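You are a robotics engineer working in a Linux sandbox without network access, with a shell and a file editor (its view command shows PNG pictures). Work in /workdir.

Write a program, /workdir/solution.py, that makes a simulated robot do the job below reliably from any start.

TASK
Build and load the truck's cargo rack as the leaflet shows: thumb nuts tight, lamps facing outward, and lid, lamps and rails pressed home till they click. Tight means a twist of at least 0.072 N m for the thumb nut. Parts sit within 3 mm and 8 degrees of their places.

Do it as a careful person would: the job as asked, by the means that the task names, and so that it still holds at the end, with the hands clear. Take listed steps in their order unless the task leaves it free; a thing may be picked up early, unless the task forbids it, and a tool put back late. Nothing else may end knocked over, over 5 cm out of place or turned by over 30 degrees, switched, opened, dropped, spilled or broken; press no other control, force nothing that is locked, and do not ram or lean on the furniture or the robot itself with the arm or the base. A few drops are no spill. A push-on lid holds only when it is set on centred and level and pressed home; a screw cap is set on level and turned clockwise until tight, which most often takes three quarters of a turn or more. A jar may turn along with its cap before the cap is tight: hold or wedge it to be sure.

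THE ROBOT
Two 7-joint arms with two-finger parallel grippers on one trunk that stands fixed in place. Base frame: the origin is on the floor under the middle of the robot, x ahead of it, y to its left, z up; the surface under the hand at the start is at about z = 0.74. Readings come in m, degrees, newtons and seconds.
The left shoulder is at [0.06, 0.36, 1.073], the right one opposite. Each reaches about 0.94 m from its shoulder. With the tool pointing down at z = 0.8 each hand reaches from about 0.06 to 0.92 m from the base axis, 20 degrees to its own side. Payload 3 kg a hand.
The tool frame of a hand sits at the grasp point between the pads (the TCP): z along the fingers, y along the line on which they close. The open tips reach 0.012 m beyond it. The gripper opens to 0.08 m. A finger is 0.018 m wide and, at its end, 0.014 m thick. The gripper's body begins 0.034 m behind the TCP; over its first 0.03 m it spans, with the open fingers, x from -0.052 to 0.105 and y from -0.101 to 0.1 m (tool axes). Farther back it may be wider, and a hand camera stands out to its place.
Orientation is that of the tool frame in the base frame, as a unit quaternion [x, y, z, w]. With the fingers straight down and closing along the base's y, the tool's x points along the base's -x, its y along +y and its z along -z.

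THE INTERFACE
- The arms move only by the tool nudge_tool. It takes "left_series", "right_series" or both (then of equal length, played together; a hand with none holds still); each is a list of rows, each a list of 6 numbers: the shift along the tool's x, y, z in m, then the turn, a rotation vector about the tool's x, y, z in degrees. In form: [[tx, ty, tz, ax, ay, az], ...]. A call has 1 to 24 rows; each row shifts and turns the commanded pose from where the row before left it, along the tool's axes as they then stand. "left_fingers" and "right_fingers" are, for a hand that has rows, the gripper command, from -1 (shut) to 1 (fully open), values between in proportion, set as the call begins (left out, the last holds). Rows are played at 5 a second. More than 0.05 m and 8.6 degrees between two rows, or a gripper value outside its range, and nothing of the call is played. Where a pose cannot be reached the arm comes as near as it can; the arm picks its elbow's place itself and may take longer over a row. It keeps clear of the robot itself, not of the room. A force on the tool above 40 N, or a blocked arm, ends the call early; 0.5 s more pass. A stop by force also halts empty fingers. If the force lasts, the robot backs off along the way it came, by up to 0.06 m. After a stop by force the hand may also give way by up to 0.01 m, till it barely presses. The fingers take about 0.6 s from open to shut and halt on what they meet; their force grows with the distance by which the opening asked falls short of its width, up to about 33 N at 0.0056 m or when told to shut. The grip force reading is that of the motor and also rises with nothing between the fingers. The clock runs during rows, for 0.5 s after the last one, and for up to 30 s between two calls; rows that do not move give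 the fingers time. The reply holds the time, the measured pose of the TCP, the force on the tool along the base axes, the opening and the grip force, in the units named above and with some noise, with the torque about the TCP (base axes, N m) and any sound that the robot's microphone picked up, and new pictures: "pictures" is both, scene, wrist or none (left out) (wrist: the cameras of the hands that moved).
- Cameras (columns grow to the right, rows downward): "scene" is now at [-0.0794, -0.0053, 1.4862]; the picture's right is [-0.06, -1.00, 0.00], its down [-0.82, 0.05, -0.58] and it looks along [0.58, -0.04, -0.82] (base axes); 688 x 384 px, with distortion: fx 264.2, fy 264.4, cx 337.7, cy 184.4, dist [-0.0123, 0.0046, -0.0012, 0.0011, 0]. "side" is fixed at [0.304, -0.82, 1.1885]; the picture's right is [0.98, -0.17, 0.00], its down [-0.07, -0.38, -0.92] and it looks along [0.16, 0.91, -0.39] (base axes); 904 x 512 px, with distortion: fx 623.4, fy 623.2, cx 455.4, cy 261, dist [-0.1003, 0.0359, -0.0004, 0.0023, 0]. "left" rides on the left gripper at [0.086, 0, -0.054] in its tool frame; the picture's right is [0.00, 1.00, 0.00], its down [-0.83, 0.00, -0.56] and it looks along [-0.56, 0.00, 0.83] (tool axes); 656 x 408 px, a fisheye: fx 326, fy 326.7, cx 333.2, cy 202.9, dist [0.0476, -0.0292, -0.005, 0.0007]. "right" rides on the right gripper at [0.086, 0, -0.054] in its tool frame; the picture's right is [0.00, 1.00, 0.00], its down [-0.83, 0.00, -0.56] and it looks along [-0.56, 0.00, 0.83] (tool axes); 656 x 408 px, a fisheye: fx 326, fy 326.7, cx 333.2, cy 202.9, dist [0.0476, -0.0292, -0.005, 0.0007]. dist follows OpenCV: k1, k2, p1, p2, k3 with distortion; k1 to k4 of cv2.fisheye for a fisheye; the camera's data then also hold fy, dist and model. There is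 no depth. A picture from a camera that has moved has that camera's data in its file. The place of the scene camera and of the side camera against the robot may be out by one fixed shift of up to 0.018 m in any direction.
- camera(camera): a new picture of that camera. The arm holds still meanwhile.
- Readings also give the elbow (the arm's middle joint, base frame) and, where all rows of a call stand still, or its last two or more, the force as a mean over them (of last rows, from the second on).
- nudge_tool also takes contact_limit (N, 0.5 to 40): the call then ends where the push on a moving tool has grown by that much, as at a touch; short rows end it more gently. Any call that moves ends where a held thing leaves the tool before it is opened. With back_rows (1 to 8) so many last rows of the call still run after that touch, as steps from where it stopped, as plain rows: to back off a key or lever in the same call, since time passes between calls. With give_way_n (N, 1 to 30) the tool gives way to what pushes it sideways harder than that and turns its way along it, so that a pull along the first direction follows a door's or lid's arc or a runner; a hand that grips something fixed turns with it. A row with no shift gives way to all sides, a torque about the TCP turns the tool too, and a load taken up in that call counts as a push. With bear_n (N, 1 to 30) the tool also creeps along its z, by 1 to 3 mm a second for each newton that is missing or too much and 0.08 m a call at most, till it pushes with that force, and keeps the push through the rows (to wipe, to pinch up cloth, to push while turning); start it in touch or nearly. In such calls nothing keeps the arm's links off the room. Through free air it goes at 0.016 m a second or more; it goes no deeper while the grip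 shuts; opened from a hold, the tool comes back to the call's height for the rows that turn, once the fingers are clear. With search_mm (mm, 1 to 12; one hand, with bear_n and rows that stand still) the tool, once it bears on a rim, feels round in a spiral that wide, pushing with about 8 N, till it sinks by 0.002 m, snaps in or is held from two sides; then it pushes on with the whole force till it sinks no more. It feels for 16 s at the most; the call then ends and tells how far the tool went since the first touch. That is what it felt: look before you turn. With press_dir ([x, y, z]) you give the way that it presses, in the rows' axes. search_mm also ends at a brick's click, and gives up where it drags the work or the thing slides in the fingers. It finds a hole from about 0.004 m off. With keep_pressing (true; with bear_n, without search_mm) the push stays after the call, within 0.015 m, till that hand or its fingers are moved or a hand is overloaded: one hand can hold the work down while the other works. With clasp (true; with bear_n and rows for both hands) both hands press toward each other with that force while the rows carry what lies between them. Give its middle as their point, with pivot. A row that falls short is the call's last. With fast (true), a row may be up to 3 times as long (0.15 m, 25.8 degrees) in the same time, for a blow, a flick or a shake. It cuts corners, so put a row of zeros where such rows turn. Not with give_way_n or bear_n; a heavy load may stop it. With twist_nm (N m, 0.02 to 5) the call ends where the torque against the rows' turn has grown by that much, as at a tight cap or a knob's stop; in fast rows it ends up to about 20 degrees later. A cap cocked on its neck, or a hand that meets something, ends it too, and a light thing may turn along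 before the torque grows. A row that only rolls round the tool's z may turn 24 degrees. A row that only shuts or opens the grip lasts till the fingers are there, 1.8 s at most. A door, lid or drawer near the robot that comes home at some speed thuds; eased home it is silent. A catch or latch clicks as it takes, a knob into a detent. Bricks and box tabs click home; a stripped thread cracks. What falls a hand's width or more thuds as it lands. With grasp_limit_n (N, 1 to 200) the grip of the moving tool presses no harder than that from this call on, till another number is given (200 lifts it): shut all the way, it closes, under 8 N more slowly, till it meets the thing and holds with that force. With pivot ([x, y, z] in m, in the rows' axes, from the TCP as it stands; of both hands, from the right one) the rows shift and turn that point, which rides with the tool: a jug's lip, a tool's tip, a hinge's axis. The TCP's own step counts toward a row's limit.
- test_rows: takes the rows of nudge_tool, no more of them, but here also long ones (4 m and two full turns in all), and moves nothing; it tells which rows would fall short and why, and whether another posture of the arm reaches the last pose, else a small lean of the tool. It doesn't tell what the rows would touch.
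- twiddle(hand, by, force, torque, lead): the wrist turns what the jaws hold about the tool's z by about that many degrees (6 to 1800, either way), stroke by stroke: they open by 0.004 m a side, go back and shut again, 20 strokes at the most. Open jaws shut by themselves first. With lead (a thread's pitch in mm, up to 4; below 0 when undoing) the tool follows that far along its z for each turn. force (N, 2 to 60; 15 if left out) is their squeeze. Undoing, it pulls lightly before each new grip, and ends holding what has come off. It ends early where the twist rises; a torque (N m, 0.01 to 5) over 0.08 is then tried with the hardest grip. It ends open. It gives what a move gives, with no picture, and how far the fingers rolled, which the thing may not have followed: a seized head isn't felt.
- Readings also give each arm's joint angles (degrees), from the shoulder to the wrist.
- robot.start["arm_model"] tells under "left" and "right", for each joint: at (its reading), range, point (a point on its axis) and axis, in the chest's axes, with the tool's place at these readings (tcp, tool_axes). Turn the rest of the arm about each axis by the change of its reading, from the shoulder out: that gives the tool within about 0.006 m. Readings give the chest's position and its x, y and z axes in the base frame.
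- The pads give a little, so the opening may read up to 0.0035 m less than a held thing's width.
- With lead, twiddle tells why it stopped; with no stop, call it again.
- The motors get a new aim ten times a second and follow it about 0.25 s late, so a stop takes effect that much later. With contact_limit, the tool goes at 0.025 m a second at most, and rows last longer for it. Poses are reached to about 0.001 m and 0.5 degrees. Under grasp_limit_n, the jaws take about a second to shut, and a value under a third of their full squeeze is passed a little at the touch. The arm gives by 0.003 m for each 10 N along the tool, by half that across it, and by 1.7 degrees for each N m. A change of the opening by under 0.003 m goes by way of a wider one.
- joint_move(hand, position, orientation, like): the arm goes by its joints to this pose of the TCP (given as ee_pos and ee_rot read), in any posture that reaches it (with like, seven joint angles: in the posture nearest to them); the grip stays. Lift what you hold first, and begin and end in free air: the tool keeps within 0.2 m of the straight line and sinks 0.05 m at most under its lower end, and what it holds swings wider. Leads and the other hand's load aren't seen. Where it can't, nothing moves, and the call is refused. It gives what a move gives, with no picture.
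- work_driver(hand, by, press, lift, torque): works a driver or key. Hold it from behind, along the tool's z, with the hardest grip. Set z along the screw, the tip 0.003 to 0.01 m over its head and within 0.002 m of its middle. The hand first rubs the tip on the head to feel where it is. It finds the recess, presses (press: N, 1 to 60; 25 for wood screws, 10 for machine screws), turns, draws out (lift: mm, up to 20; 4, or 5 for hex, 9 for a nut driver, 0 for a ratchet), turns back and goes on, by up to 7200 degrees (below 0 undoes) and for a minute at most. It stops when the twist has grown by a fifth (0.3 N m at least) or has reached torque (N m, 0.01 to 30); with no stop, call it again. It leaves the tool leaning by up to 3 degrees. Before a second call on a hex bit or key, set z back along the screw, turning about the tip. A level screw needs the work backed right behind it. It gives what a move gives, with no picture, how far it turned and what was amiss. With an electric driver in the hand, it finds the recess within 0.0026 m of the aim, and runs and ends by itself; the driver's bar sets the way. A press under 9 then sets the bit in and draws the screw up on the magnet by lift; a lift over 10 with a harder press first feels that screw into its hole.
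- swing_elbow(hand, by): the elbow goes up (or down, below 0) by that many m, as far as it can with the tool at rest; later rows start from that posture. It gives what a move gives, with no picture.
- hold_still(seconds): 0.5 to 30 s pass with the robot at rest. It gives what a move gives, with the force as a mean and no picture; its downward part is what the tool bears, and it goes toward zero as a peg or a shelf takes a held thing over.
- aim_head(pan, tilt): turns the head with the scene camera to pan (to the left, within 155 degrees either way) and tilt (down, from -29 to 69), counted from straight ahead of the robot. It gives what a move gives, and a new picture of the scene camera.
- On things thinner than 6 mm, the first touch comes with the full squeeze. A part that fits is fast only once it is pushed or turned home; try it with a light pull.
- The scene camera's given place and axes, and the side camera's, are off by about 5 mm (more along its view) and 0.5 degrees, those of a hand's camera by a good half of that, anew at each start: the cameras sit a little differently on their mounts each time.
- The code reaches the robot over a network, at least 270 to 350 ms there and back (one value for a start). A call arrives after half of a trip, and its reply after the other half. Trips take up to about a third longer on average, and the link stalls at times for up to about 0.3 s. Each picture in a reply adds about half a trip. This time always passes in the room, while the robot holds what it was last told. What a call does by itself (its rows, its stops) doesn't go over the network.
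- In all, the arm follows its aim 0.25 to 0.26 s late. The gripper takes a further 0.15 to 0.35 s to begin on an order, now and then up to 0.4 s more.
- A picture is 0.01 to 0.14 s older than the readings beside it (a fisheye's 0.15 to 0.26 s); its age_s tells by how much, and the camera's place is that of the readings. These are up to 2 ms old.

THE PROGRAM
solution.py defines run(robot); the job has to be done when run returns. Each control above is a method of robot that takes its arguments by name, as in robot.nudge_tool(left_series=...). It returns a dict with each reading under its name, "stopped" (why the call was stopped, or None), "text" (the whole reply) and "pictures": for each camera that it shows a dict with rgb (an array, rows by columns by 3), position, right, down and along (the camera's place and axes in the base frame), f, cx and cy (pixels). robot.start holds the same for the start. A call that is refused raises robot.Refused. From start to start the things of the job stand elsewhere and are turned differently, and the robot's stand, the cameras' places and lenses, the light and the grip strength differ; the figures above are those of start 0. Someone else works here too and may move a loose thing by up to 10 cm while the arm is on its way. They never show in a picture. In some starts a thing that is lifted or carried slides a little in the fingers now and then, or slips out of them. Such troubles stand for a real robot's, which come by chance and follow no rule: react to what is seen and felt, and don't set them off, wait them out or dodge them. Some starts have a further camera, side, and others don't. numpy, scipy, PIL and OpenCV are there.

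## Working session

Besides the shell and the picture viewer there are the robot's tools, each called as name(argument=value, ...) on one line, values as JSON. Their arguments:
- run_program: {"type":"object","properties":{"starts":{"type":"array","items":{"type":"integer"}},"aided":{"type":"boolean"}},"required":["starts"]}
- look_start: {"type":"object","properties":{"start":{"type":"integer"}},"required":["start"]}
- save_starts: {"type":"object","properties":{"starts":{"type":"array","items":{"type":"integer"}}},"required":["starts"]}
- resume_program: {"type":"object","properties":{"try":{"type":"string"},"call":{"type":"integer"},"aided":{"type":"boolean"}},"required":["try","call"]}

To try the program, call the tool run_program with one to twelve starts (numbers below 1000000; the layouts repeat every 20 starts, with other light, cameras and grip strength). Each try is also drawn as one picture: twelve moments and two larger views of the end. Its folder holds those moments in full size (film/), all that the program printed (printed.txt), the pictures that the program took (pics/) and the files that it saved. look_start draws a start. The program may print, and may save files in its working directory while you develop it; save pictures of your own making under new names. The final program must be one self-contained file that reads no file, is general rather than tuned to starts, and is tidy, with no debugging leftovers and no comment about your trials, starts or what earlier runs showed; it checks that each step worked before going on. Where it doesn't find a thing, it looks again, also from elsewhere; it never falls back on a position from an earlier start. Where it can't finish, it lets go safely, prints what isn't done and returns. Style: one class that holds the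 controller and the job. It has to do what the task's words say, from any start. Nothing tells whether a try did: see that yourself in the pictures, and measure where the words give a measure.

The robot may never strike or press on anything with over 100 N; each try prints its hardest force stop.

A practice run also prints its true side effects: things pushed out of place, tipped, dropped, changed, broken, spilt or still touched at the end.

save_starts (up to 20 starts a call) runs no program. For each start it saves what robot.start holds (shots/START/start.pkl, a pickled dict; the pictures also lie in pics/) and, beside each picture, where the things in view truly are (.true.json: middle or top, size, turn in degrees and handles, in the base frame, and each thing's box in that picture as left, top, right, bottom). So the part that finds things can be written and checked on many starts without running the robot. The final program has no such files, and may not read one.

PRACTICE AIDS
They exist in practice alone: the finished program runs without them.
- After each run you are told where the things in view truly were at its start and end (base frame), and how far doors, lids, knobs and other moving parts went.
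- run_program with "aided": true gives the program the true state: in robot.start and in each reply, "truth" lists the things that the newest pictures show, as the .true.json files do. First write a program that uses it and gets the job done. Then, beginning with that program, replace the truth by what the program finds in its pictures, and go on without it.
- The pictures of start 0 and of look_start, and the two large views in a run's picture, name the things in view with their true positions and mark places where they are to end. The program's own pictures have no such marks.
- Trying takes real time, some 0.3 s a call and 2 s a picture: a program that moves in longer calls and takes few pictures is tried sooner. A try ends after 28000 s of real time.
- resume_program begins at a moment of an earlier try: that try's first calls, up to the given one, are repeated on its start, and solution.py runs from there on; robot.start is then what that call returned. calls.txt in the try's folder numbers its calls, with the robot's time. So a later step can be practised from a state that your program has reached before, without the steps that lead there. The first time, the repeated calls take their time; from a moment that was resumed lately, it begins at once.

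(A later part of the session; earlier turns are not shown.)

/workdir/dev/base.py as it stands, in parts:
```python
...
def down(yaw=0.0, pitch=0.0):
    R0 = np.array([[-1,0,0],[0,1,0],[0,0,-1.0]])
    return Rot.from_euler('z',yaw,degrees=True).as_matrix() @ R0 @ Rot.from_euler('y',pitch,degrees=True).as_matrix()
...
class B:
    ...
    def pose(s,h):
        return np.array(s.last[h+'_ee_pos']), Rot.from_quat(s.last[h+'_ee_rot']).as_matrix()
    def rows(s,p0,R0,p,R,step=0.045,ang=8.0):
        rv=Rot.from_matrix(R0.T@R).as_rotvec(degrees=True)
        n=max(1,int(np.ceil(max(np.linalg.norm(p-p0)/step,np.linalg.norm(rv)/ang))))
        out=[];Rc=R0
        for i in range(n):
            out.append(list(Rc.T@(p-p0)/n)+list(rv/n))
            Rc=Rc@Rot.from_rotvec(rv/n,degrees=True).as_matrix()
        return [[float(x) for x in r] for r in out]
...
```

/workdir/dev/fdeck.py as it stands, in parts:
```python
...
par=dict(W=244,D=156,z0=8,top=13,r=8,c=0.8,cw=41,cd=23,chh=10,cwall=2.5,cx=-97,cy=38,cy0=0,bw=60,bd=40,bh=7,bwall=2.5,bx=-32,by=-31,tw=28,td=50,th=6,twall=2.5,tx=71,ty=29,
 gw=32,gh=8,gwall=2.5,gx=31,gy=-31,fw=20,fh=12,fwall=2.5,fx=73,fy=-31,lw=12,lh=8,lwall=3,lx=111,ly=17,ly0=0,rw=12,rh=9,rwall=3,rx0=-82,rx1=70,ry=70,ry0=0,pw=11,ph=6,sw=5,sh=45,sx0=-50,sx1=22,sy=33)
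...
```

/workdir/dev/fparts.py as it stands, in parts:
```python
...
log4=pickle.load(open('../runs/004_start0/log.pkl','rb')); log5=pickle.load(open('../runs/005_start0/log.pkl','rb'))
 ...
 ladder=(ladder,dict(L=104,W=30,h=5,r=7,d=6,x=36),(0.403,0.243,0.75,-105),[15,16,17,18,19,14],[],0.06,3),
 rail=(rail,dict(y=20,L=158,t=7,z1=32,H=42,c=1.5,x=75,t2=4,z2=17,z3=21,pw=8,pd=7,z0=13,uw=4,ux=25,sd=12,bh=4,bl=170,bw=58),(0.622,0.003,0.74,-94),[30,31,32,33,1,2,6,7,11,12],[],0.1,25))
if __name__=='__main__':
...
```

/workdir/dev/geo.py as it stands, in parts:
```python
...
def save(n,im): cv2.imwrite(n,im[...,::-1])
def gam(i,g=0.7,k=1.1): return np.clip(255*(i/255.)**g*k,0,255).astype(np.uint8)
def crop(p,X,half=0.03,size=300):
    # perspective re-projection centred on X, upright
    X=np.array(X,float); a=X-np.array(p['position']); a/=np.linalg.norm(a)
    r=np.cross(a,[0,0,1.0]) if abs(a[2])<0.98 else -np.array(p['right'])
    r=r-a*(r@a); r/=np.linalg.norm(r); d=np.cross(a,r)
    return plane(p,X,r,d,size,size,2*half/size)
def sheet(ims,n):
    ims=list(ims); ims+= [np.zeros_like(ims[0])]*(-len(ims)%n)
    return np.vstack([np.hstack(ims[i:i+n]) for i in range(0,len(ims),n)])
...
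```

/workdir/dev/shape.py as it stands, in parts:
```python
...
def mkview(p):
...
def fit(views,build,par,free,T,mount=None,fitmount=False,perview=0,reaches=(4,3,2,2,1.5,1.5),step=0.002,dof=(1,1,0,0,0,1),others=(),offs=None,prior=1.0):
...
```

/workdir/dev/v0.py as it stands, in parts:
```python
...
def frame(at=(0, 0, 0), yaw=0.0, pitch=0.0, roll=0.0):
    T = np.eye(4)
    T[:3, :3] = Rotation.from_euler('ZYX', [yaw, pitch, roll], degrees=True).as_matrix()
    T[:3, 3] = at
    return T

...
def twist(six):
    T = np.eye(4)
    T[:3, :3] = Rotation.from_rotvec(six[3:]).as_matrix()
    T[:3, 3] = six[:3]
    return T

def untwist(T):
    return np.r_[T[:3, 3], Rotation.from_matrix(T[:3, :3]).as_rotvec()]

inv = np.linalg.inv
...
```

View /workdir/start0/pics/000_scene.png

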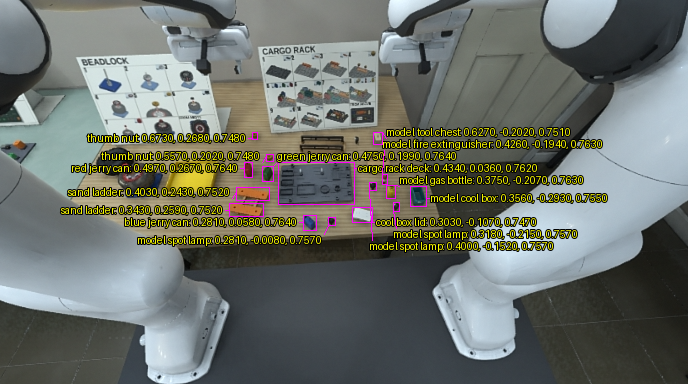

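View /workdir/v/leaf.png

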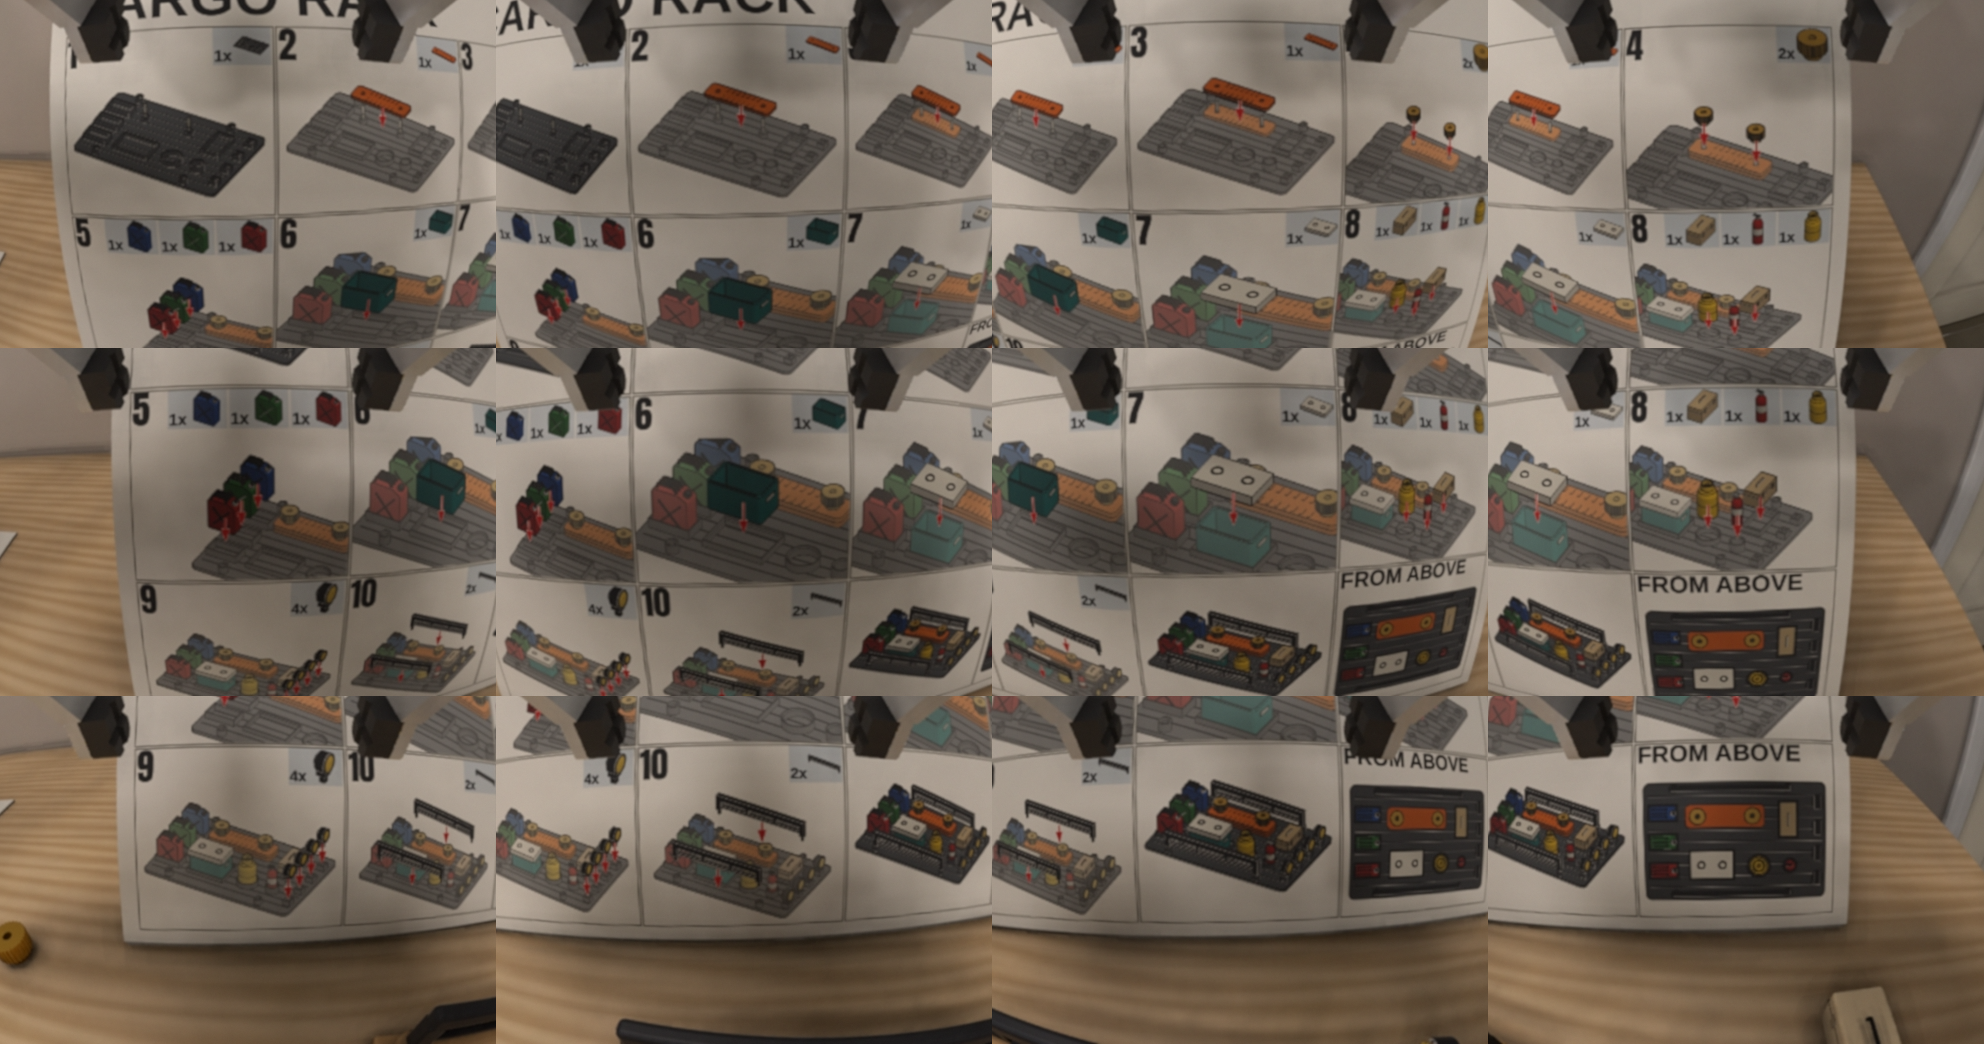

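```bash
cd /workdir/dev; sed -i 's/rail=(rail,dict(y=20,L=158,t=7,z1=32,H=42/rail=(rail,dict(y=22.5,L=158,t=7,z1=32,H=40/; s/(0.622,0.003,0.74,-94)/(0.597,0.009,0.74,-95)/; s/bl=170,bw=58/bl=168,bw=60/' fparts.py; time python3 fparts.py rail; python3 - <<'E'
from fparts import *
from geo import *
ims=[]
for i in [30,31,32,33,1,2,6,7,11,12]:
    p=log4[i][1]['pictures']['left']; print(i,log4[i][0],np.round(p['position'],3),np.round(p['along'],2))
for i in [30,31,32,33]:
    p=log4[i][1]['pictures']['left']
    ims.append(gam(crop(p,(0.597,0.009,0.76),0.1,800),0.55)[200:600])
save('../v/b.png',sheet(ims,2))
E
```

```text
rail
n 9206 median px 1.813 pose [598.45   9.38 740.  ] -95.0 mount [ 0.49 -1.33 -1.01  0.49  1.93  0.11]
n 16683 median px 0.267 pose [597.51   9.51 740.  ] -95.27 mount [ 0.49 -1.33 -1.01  0.49  1.93  0.11]
y=22.08, L=157.36, t=5.42, z1=32.84, H=41.73, c=0.65, x=75.42, t2=4.57, z2=20.51, z3=23.25, pw=7.06, pd=6.53, z0=14.78, uw=4.22, ux=25.08, sd=12.62, bh=4.99, bl=168.41, bw=62.15
{'black': [0.35, 0.4, 0.5], 'pine': [0.83, 0.79, 0.73]}
30 rail [0.59 0.03 0.93] [ 0.26 -0.03 -0.97]
31 rail [0.52 0.02 0.84] [ 0.81 -0.   -0.59]
32 rail [ 0.56 -0.02  0.85] [ 0.5   0.49 -0.72]
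33 rail [0.56 0.06 0.85] [ 0.49 -0.5  -0.71]
1 deck [0.46 0.11 0.89] [ 0.24 -0.   -0.97]
2 deck [ 0.46 -0.03  0.89] [ 0.25 -0.   -0.97]
6 deck [0.47 0.16 0.86] [-0.   -0.57 -0.82]
7 deck [0.47 0.02 0.86] [-0.   -0.57 -0.82]
11 deck [0.47 0.06 0.86] [-0.    0.56 -0.83]
12 deck [ 0.47 -0.09  0.87] [-0.    0.56 -0.83]
real	0m7.105s
user	0m13.231s
sys	0m0.286s
```

View /workdir/v/b.png

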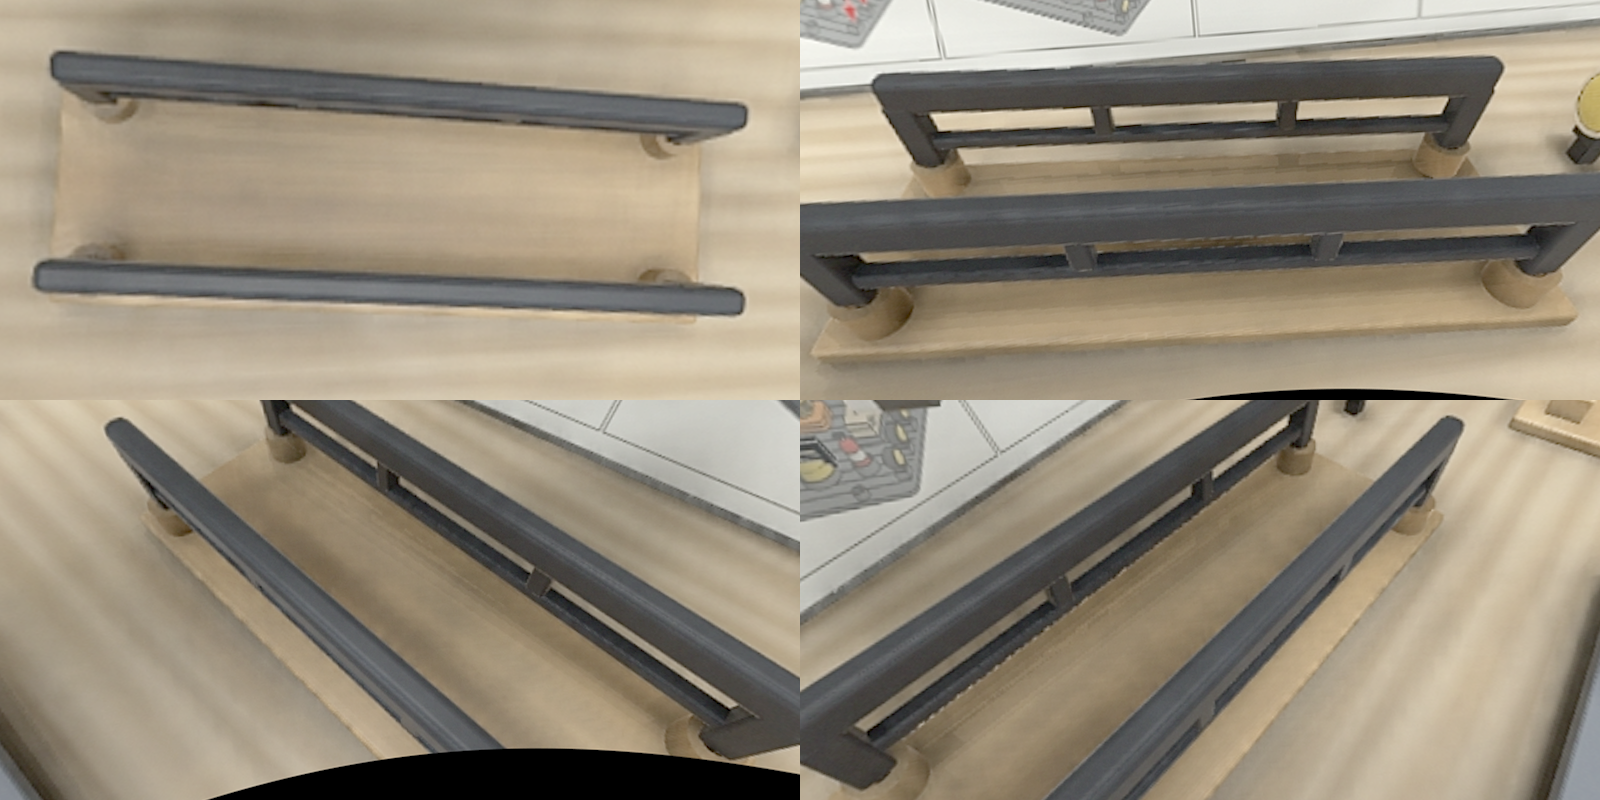

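```bash
cd /workdir/dev; cat > cal1.py <<'E'
from shape import *
from geo import save,sheet,label,gam
import sys
D=pickle.load(open('deckfit.pkl','rb')); print({k:round(v,2) for k,v in D.par.items()})
from fdeck import deck
out={}
for s in range(4):
    log,truth=pickle.load(open('../runs/006_start%d/log.pkl'%s,'rb'))
    t=[x for x in truth if x['name']=='cargo rack deck'][0]
    if s==0: print(t, log[0][1]['pictures']['left'].keys())
    for h in('left','right'):
        L=[o for tag,o in log if tag=='deck' and h in o['pictures']]
        # nominal mount from given camera pose and commanded pose
        for use in('given','aim'):
            V=[mkview(o['pictures'][h]) for o in L]
            if use=='aim':
                A=[]
                for v,o in zip(V,L):
                    T=np.eye(4); T[:3,3],T[:3,:3]=o['aim'][h]; A.append(T)
                N=[inv(a)@v.T for a,v in zip(A,V)]
                M=twist(np.mean([untwist(inv(N[0])@n) for n in N],0)); M=N[0]@M
                print('  nominal',untwist(M)*1000,np.array([untwist(inv(M)@n) for n in N]).std(0)*1000)
                for a,v in zip(A,V): v.T=a@M
            print(s,h,use,end=' ')
            r=fit(V,deck,D.par,[],frame((*t['centre'][:2],0.74),t['yaw'] if 'yaw' in t else t['turn']),None,True,0,(10,8,6,4,3,2,2,1.5),0.003)
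            out[s,h,use]=r.mount
pickle.dump(out,open('cal1.pkl','wb'))
E
python3 cal1.py
```

```text
{'W': np.float64(244.33), 'D': np.float64(156.13), 'z0': np.float64(6.94), 'top': 13, 'r': np.float64(9.11), 'c': np.float64(0.08), 'cw': np.float64(40.85), 'cd': np.float64(22.81), 'chh': np.float64(10.15), 'cwall': np.float64(2.02), 'cx': np.float64(-96.23), 'cy': np.float64(38.11), 'cy0': np.float64(0.07), 'bw': np.float64(59.39), 'bd': np.float64(39.19), 'bh': np.float64(5.5), 'bwall': np.float64(2.26), 'bx': np.float64(-32.18), 'by': np.float64(-31.24), 'tw': np.float64(27.21), 'td': np.float64(49.34), 'th': np.float64(5.67), 'twall': np.float64(2.48), 'tx': np.float64(70.05), 'ty': np.float64(28.03), 'gw': np.float64(31.56), 'gh': np.float64(8.04), 'gwall': np.float64(3.08), 'gx': np.float64(30.07), 'gy': np.float64(-32.94), 'fw': np.float64(19.63), 'fh': np.float64(11.32), 'fwall': np.float64(3.33), 'fx': np.float64(72.13), 'fy': np.float64(-33.02), 'lw': np.float64(12.6), 'lh': np.float64(9.53), 'lwall': np.float64(2.67), 'lx': np.float64(110.2), 'ly': np.float64(17.01), 'ly0': np.float64(-0.0), 'rw': np.float64(11.92), 'rh': np.float64(9.48), 'rwall': np.float64(2.89), 'rx0': np.float64(-81.16), 'rx1': np.float64(69.14), 'ry': np.float64(70.16), 'ry0': np.float64(0.04), 'pw': np.float64(11.76), 'ph': np.float64(7.82), 'sw': np.float64(4.74), 'sh': np.float64(44.18), 'sx0': np.float64(-50.1), 'sx1': np.float64(22.04), 'sy': np.float64(33.16)}
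{'name': 'cargo rack deck', 'centre': [0.434, 0.036, 0.762], 'size': [0.244, 0.156, 0.045], 'yaw': -91.0, 'tilt': 0, 'foot_top_z': [0.74, 0.785]} dict_keys(['position', 'right', 'down', 'along', 'f', 'cx', 'cy', 'fy', 'dist', 'model', 'age_s', 'rgb'])
0 left given n 4437 median px 0.381 pose [434.19  35.78 740.  ] -88.4 mount [ -3.55  -1.76  -0.25  -0.16  27.77 -40.15]
  nominal [  85.96    0.    -54.55 -466.82 -466.42 1521.89] [0.09 0.22 0.55 1.09 1.46 1.15]
0 left aim n 4443 median px 0.544 pose [433.99  35.56 740.  ] -89.24 mount [ -1.82  -1.18  -0.3    2.06  17.48 -28.54]
0 right given n 4067 median px 0.355 pose [433.65  35.99 740.  ] -91.7 mount [ 0.19  0.95 -4.01 -1.59 -3.89  8.17]
  nominal [  86.31    0.03  -53.19 -468.36 -469.14 1520.22] [0.38 0.28 0.25 2.09 1.72 2.02]
0 right aim n 4064 median px 0.431 pose [433.47  36.12 740.  ] -92.15 mount [ 0.68  1.16 -4.06 -0.56 -6.91 14.93]
1 left given n 3818 median px 0.419 pose [453.33  -6.73 740.  ] -91.1 mount [ 1.71  4.35 -7.14 -1.78  3.23 -8.83]
  nominal [  86.15   -0.04  -53.97 -468.41 -465.91 1520.28] [0.79 0.45 0.11 2.52 2.29 2.76]
1 left aim n 3065 median px 0.69 pose [452.84  -5.69 740.  ] -88.56 mount [ -0.67   1.81  -6.99  -9.64  22.72 -54.15]
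1 right given n 4018 median px 0.386 pose [453.57  -5.88 740.  ] -92.19 mount [-1.33 -1.69  1.96 -5.16 -1.11 13.36]
  nominal [  85.31   -0.34  -53.39 -466.21 -466.27 1521.94] [0.77 0.32 0.19 1.49 0.6  1.55]
1 right aim n 4035 median px 0.518 pose [452.36  -5.31 740.  ] -93.16 mount [  0.86  -1.75   1.67  -3.3  -11.13  27.67]
2 left given n 4277 median px 0.346 pose [598.77  31.91 740.  ] -89.19 mount [-0.48  0.54  2.64 -1.51  0.3   3.22]
  nominal [  86.16   -0.17  -54.42 -470.68 -467.5  1521.28] [1.08 0.62 0.28 3.03 2.87 0.86]
2 left aim n 4162 median px 0.493 pose [599.06  31.72 740.  ] -88.1 mount [ -1.54   1.33   2.94   0.55   9.04 -12.74]
2 right given n 4236 median px 0.387 pose [599.18  31.67 740.  ] -89.83 mount [ 3.22 -0.78 -3.97 -4.65 -7.38 11.52]
  nominal [  86.86    0.04  -53.3  -466.53 -466.89 1521.44] [0.94 0.73 0.47 2.22 3.1  1.59]
2 right aim n 3630 median px 0.533 pose [598.54  32.33 740.  ] -90.63 mount [  4.66  -0.71  -3.95  -4.76 -14.83  23.53]
3 left given n 4195 median px 0.358 pose [450.71  91.96 740.  ] -89.03 mount [  0.72   0.18   2.3    1.76  12.09 -20.34]
  nominal [  86.02   -0.7   -54.79 -467.9  -464.21 1518.68] [1.17 0.68 0.13 1.45 1.72 1.55]
3 left aim n 4048 median px 0.435 pose [449.57  92.58 740.  ] -89.93 mount [ 1.5  -0.39  1.7   3.58  5.32 -6.59]
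3 right given n 4082 median px 0.523 pose [450.88  92.9  740.  ] -92.09 mount [  3.85  -1.15  -4.1   -5.76 -14.09  24.24]
  nominal [  85.54   -0.1   -53.77 -468.45 -466.51 1517.97] [0.79 0.83 0.39 0.9  1.66 2.58]
3 right aim n 3581 median px 0.567 pose [450.11  92.6  740.  ] -88.33 mount [ -1.48  -0.66  -4.57   0.98  20.58 -29.99]
```

```bash
cd /workdir/dev; python3 - <<'E'
from geo import *
ims=[]
for s in (0,1,2,3):
    log,truth=pickle.load(open('../runs/006_start%d/log.pkl'%s,'rb'))
    for h in('left','right'):
        st=np.array([o['pictures'][h]['rgb'] for t,o in log if h in o['pictures']]).astype(float)
        ims.append(cv2.resize(gam(st.mean(0),0.6)[255:408,50:250],None,fx=2.4,fy=2.4,interpolation=cv2.INTER_CUBIC))
save('../v/a.png',sheet(ims,4))
log4=pickle.load(open('../runs/004_start0/log.pkl','rb')); log5=pickle.load(open('../runs/005_start0/log.pkl','rb'))
print([(i,t,o.get('left_gripper_width')) for i,(t,o) in enumerate(log5) if o.get('left_gripper_width',0)<0.078])
print([(i,t,o.get('left_gripper_width')) for i,(t,o) in enumerate(log4) if o.get('left_gripper_width',0)<0.078])
E
```

```text
[(41, 'fing', 0.04), (42, 'fing', 0.0199), (43, 'fing', 0.0)]
[]
```

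View /workdir/v/a.png

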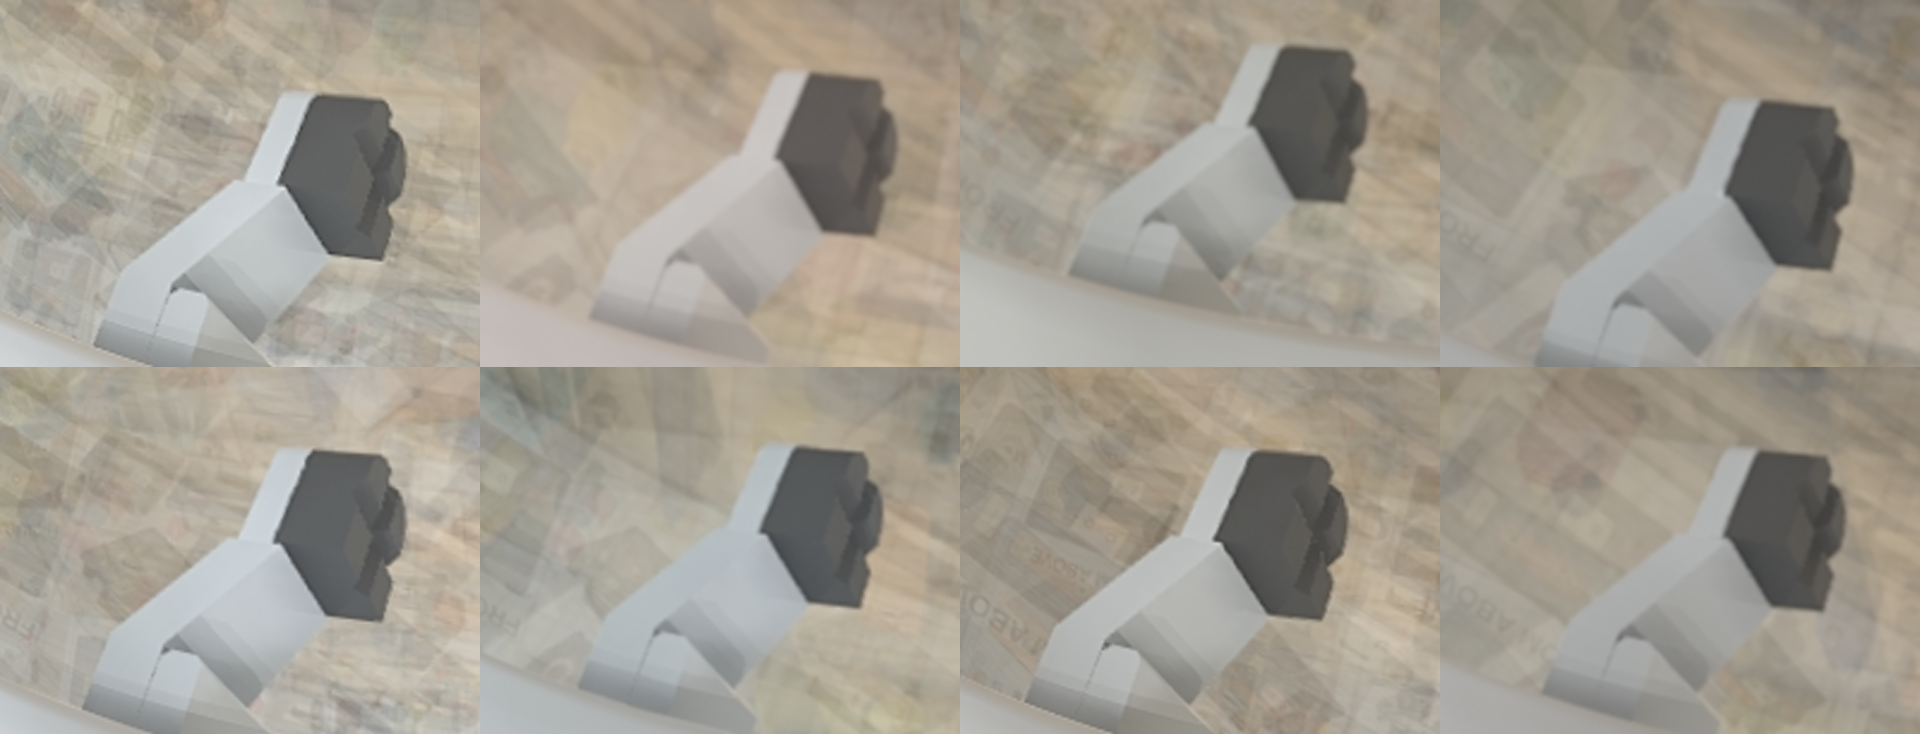

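```bash
cd /workdir/dev; python3 - <<'E'
from geo import *
from shape import mkview
ims=[]
for s,k,h in ((0,1,'right'),(1,2,'left'),(1,1,'right'),(2,1,'right'),(3,2,'right'),(3,1,'left')):
    log,truth=pickle.load(open('../runs/006_start%d/log.pkl'%s,'rb'))
    ims.append(log[k][1]['pictures'][h]['rgb'])
save('../v/a.png',sheet(ims,3))
E
```

```text
(no output)
```

View /workdir/v/a.png

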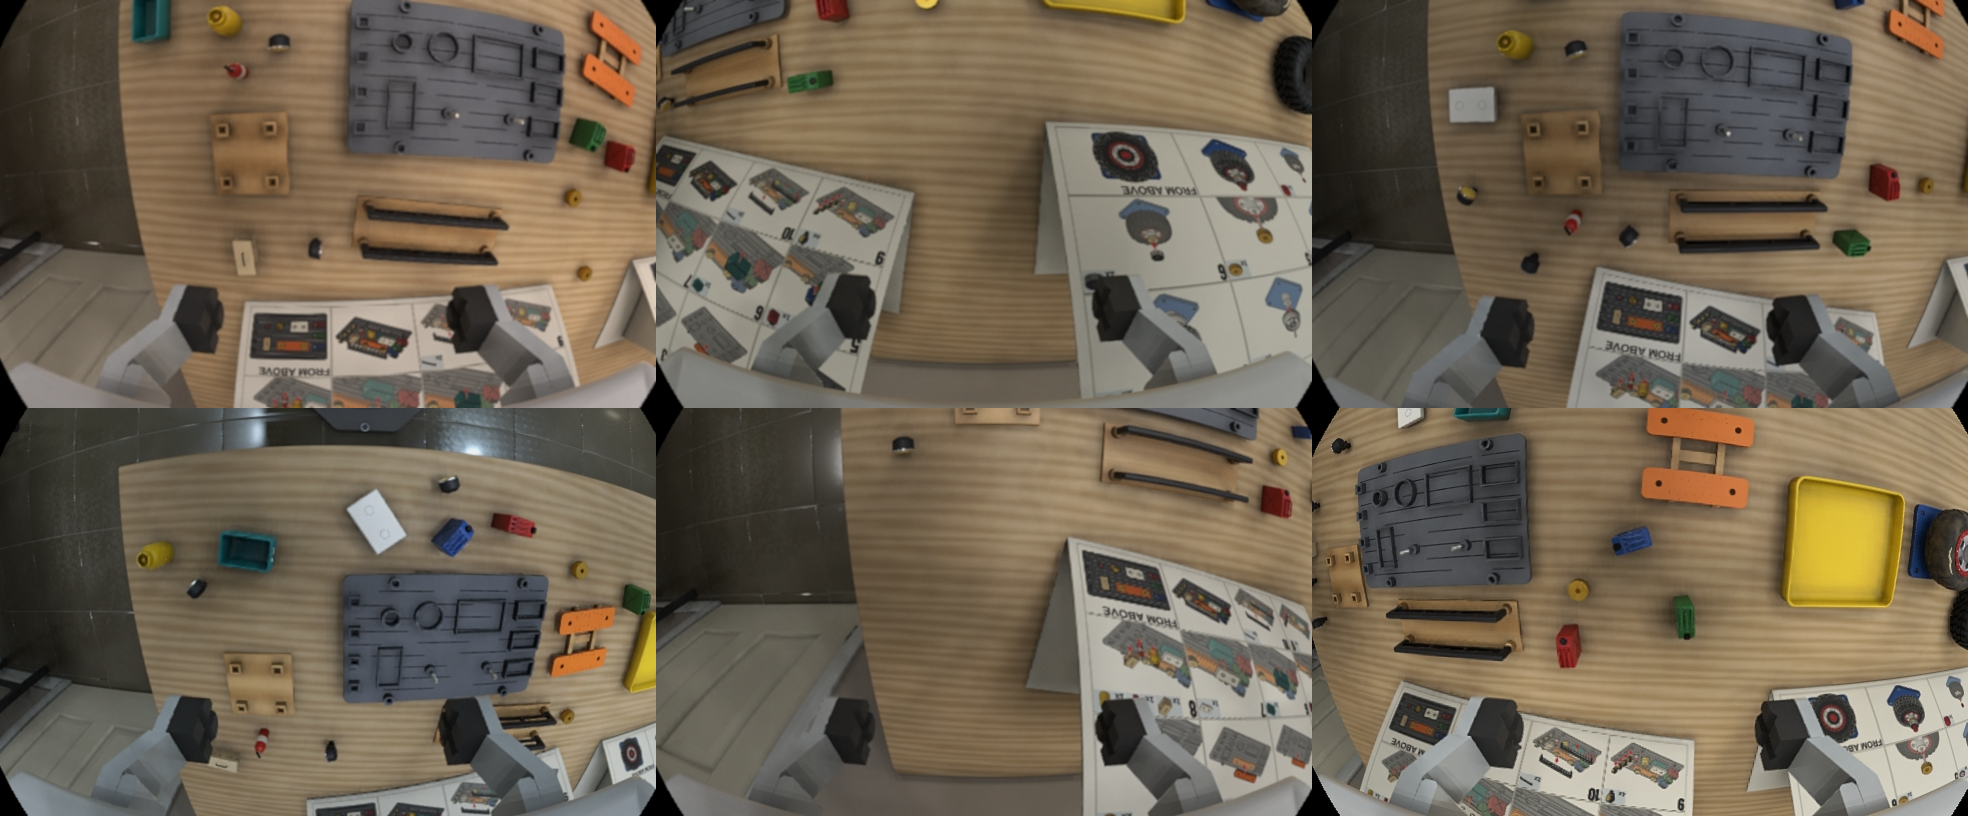

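```bash
cd /workdir/dev; python3 - <<'E'
from geo import *
np.set_printoptions(precision=2,suppress=True,linewidth=200)
for s,h in ((0,'left'),(1,'right'),(3,'left')):
    log,truth=pickle.load(open('../runs/006_start%d/log.pkl'%s,'rb'))
    for t,o in log:
        if h in o['pictures']:
            f=o['pictures'][h]['rgb'].astype(np.float32)+4; sm=f[10:275:3,60:600:3].reshape(-1,3); L=np.log(sm)
            a,b=L[:,0]-L[:,1],L[:,1]-L[:,2]; w=(a>0.05)&(a<0.35)&(b>0.1)&(b<0.5)
            print(s,h,t,np.median(sm[w],0),round(w.mean(),2),'all',f[40:370,60:600].mean((0,1)).round(),'finger',f[345:355,140:150].mean((0,1)).round())
E
cat > e5.py <<'E'
def run(robot):
    b=B(robot); log=[]
    Z=[[0]*6]
    def move(goals,pic=True,tag='',**kw):
        P={h:b.pose(h) for h in goals}
        n=max(len(b.rows(*P[h],np.array(g[0],float),g[1],0.045*0.66,8*0.66)) for h,g in goals.items())
        s=(1-np.cos(np.arange(n+1)*np.pi/n))/2
        R={}
        for h,g in goals.items():
            p0,R0=P[h]; rv=Rot.from_matrix(R0.T@g[1]).as_rotvec()
            R[h]=[[float(x) for x in np.r_[(R0@Rot.from_rotvec(rv*s[i]).as_matrix()).T@(np.array(g[0])-p0),np.degrees(rv)]*(s[i+1]-s[i])] for i in range(n)]+Z*(2 if pic else 0)
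        n=len(R[h])
        for i in range(0,n,24):
            b.last=robot.nudge_tool(**{h+'_series':r[i:i+24] for h,r in R.items()},pictures='wrist' if pic and i+24>=n else 'none',**kw)
            if b.last['stopped']: print('STOP',b.last['stopped'])
        if pic:
            o=dict(b.last); o['aim']=goals; log.append((tag,o))
    for x,y,pt in [(0.68,0.115,10),(0.52,0.115,15),(0.36,0.115,15),(0.36,-0.115,15),(0.52,-0.115,15),(0.68,-0.115,10)]:
        move({'left':([x,y+0.215,1.04],down(0,pt)),'right':([x,y-0.215,1.04],down(0,pt))},tag='survey')
    print(b.last['left_joint angles'],b.last['right_joint angles'])
    pickle.dump((log,robot.start['truth']),open('log.pkl','wb'))
E
cat base.py e5.py > ../solution.py; python3 - <<'E'
import pickle,numpy as np
for s in range(20):
    d=pickle.load(open('/workdir/shots/%d/start.pkl'%s,'rb')); print(s,d['left_ee_pos'],d['right_ee_pos'],d['left_ee_rot'],d['chest position'])
E
```

```text
0 left survey [151. 133. 104.] 0.6 all [137. 121.  93.] finger [154. 165. 171.]
0 left survey [150. 131. 102.] 0.69 all [139. 126.  98.] finger [164. 174. 180.]
0 left survey [151. 132. 103.] 0.63 all [143. 134. 116.] finger [143. 151. 152.]
0 left survey [153. 133. 104.] 0.63 all [137. 129. 112.] finger [156. 164. 166.]
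0 left survey [142. 124.  96.] 0.65 all [125. 114.  94.] finger [158. 168. 173.]
0 left survey [132. 116.  90.] 0.56 all [118. 106.  85.] finger [147. 157. 163.]
0 left deck [137. 119.  92.] 0.36 all [94. 88. 77.] finger [163. 172. 176.]
0 left deck [137.  120.   94.5] 0.37 all [104.  97.  86.] finger [142. 145. 144.]
0 left deck [132. 116.  90.] 0.38 all [95. 90. 80.] finger [165. 171. 172.]
0 left deck [130. 114.  88.] 0.38 all [90. 85. 77.] finger [150. 153. 150.]
1 right survey [124. 106.  82.] 0.63 all [111.  99.  83.] finger [123. 129. 131.]
1 right survey [105.  89.  68.] 0.66 all [98. 89. 76.] finger [113. 118. 121.]
1 right survey [116.  99.  77.] 0.61 all [114. 106.  94.] finger [123. 127. 127.]
1 right survey [116.  98.  76.] 0.6 all [94. 86. 74.] finger [125. 129. 130.]
1 right survey [124. 106.  82.] 0.65 all [97. 88. 76.] finger [131. 138. 142.]
1 right survey [130. 112.  87.] 0.58 all [103.  94.  80.] finger [128. 136. 140.]
1 right deck [130. 108.  80.] 0.37 all [82. 75. 66.] finger [127. 130. 131.]
1 right deck [111.  93.  71.] 0.37 all [83. 77. 69.] finger [141. 142. 140.]
1 right deck [135. 115.  90.] 0.37 all [86. 78. 70.] finger [101. 101.  99.]
1 right deck [109.  92.  71.] 0.37 all [83. 76. 68.] finger [90. 88. 83.]
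3 left survey [125. 106.  80.] 0.64 all [117. 101.  76.] finger [135. 138. 136.]
3 left survey [144. 122.  91.] 0.67 all [135. 119.  90.] finger [156. 159. 156.]
3 left survey [121. 103.  77.] 0.6 all [119. 109.  92.] finger [120. 122. 120.]
3 left survey [126. 107.  80.] 0.66 all [121. 110.  93.] finger [139. 140. 135.]
3 left survey [124. 104.  78.] 0.66 all [105.  93.  75.] finger [136. 137. 134.]
3 left survey [123. 104.  78.] 0.64 all [107.  94.  75.] finger [133. 134. 130.]
3 left deck [127. 106.  78.] 0.39 all [81. 74. 62.] finger [131. 130. 125.]
3 left deck [108.  89.  66.] 0.34 all [80. 73. 63.] finger [108. 109. 106.]
3 left deck [111.  94.  69.] 0.36 all [76. 70. 60.] finger [120. 120. 115.]
3 left deck [105.  89.  67.] 0.34 all [77. 71. 62.] finger [97. 95. 88.]
0 [0.6218, 0.278, 1.0563] [0.6374, -0.2723, 1.0205] [0.0, 1.0, 0.0, 0.0] [-0.0, -0.0001, 1.073]
1 [0.6686, 0.1155, 1.0575] [0.4539, -0.3173, 1.0829] [0.0, 1.0, 0.0, 0.0] [-0.0, 0.0, 1.073]
2 [0.5021, 0.2096, 1.0648] [0.4587, -0.2377, 0.9911] [0.0, 1.0, 0.0, 0.0] [-0.0001, 0.0001, 1.0729]
3 [0.5247, 0.3513, 1.0374] [0.4838, -0.0345, 1.0265] [0.0, 1.0, 0.0, 0.0] [0.0002, 0.0, 1.0727]
4 [0.5999, 0.2229, 1.0203] [0.5411, -0.2093, 0.9938] [0.0, 1.0, 0.0, 0.0] [-0.0001, -0.0, 1.073]
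5 [0.4812, 0.2543, 0.994] [0.652, -0.1739, 1.0076] [0.0, 1.0, 0.0, 0.0] [0.0001, -0.0001, 1.0729]
6 [0.6142, 0.1214, 1.0147] [0.5371, -0.3089, 1.0394] [0.0, 1.0, 0.0, 0.0] [0.0001, 0.0001, 1.073]
7 [0.5973, 0.3278, 1.0705] [0.6482, -0.2437, 1.0691] [0.0, 1.0, 0.0, 0.0] [-0.0, 0.0002, 1.0732]
8 [0.5936, 0.2348, 1.0181] [0.5829, -0.2053, 1.0915] [0.0, 1.0, 0.0, 0.0] [-0.0, 0.0, 1.073]
9 [0.482, 0.0557, 1.0261] [0.4765, -0.3323, 1.012] [0.0, 1.0, 0.0, 0.0] [0.0, 0.0, 1.073]
10 [0.4961, 0.2053, 1.0253] [0.6318, -0.2963, 1.0406] [0.0, 1.0, 0.0, 0.0] [-0.0, 0.0002, 1.0731]
11 [0.5716, 0.1931, 1.0473] [0.4386, -0.3129, 1.0867] [0.0, 1.0, 0.0, 0.0] [-0.0001, 0.0001, 1.073]
12 [0.5514, 0.2266, 0.992] [0.5325, -0.2926, 1.0906] [0.0, 1.0, 0.0, 0.0] [0.0001, 0.0001, 1.0729]
13 [0.6477, 0.2084, 1.0328] [0.5582, -0.3168, 1.008] [0.0, 1.0, 0.0, 0.0] [-0.0, 0.0, 1.0729]
14 [0.4813, 0.0611, 1.0304] [0.4671, -0.3017, 1.0238] [0.0, 1.0, 0.0, 0.0] [0.0001, -0.0001, 1.073]
15 [0.6219, 0.1374, 0.9834] [0.5444, -0.2836, 1.014] [0.0, 1.0, 0.0, 0.0] [0.0002, -0.0, 1.0731]
16 [0.5461, 0.263, 1.0216] [0.5283, -0.16, 0.986] [0.0, 1.0, 0.0, 0.0] [0.0002, -0.0001, 1.0731]
17 [0.6388, 0.1567, 1.0724] [0.4744, -0.2794, 0.9893] [0.0, 1.0, 0.0, 0.0] [0.0, 0.0001, 1.0731]
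18 [0.6081, 0.1737, 0.9978] [0.5462, -0.3433, 1.0892] [0.0, 1.0, 0.0, 0.0] [-0.0001, 0.0, 1.073]
19 [0.478, 0.1965, 1.0319] [0.5588, -0.3463, 1.0836] [0.0, 1.0, 0.0, 0.0] [0.0001, -0.0001, 1.073]
```

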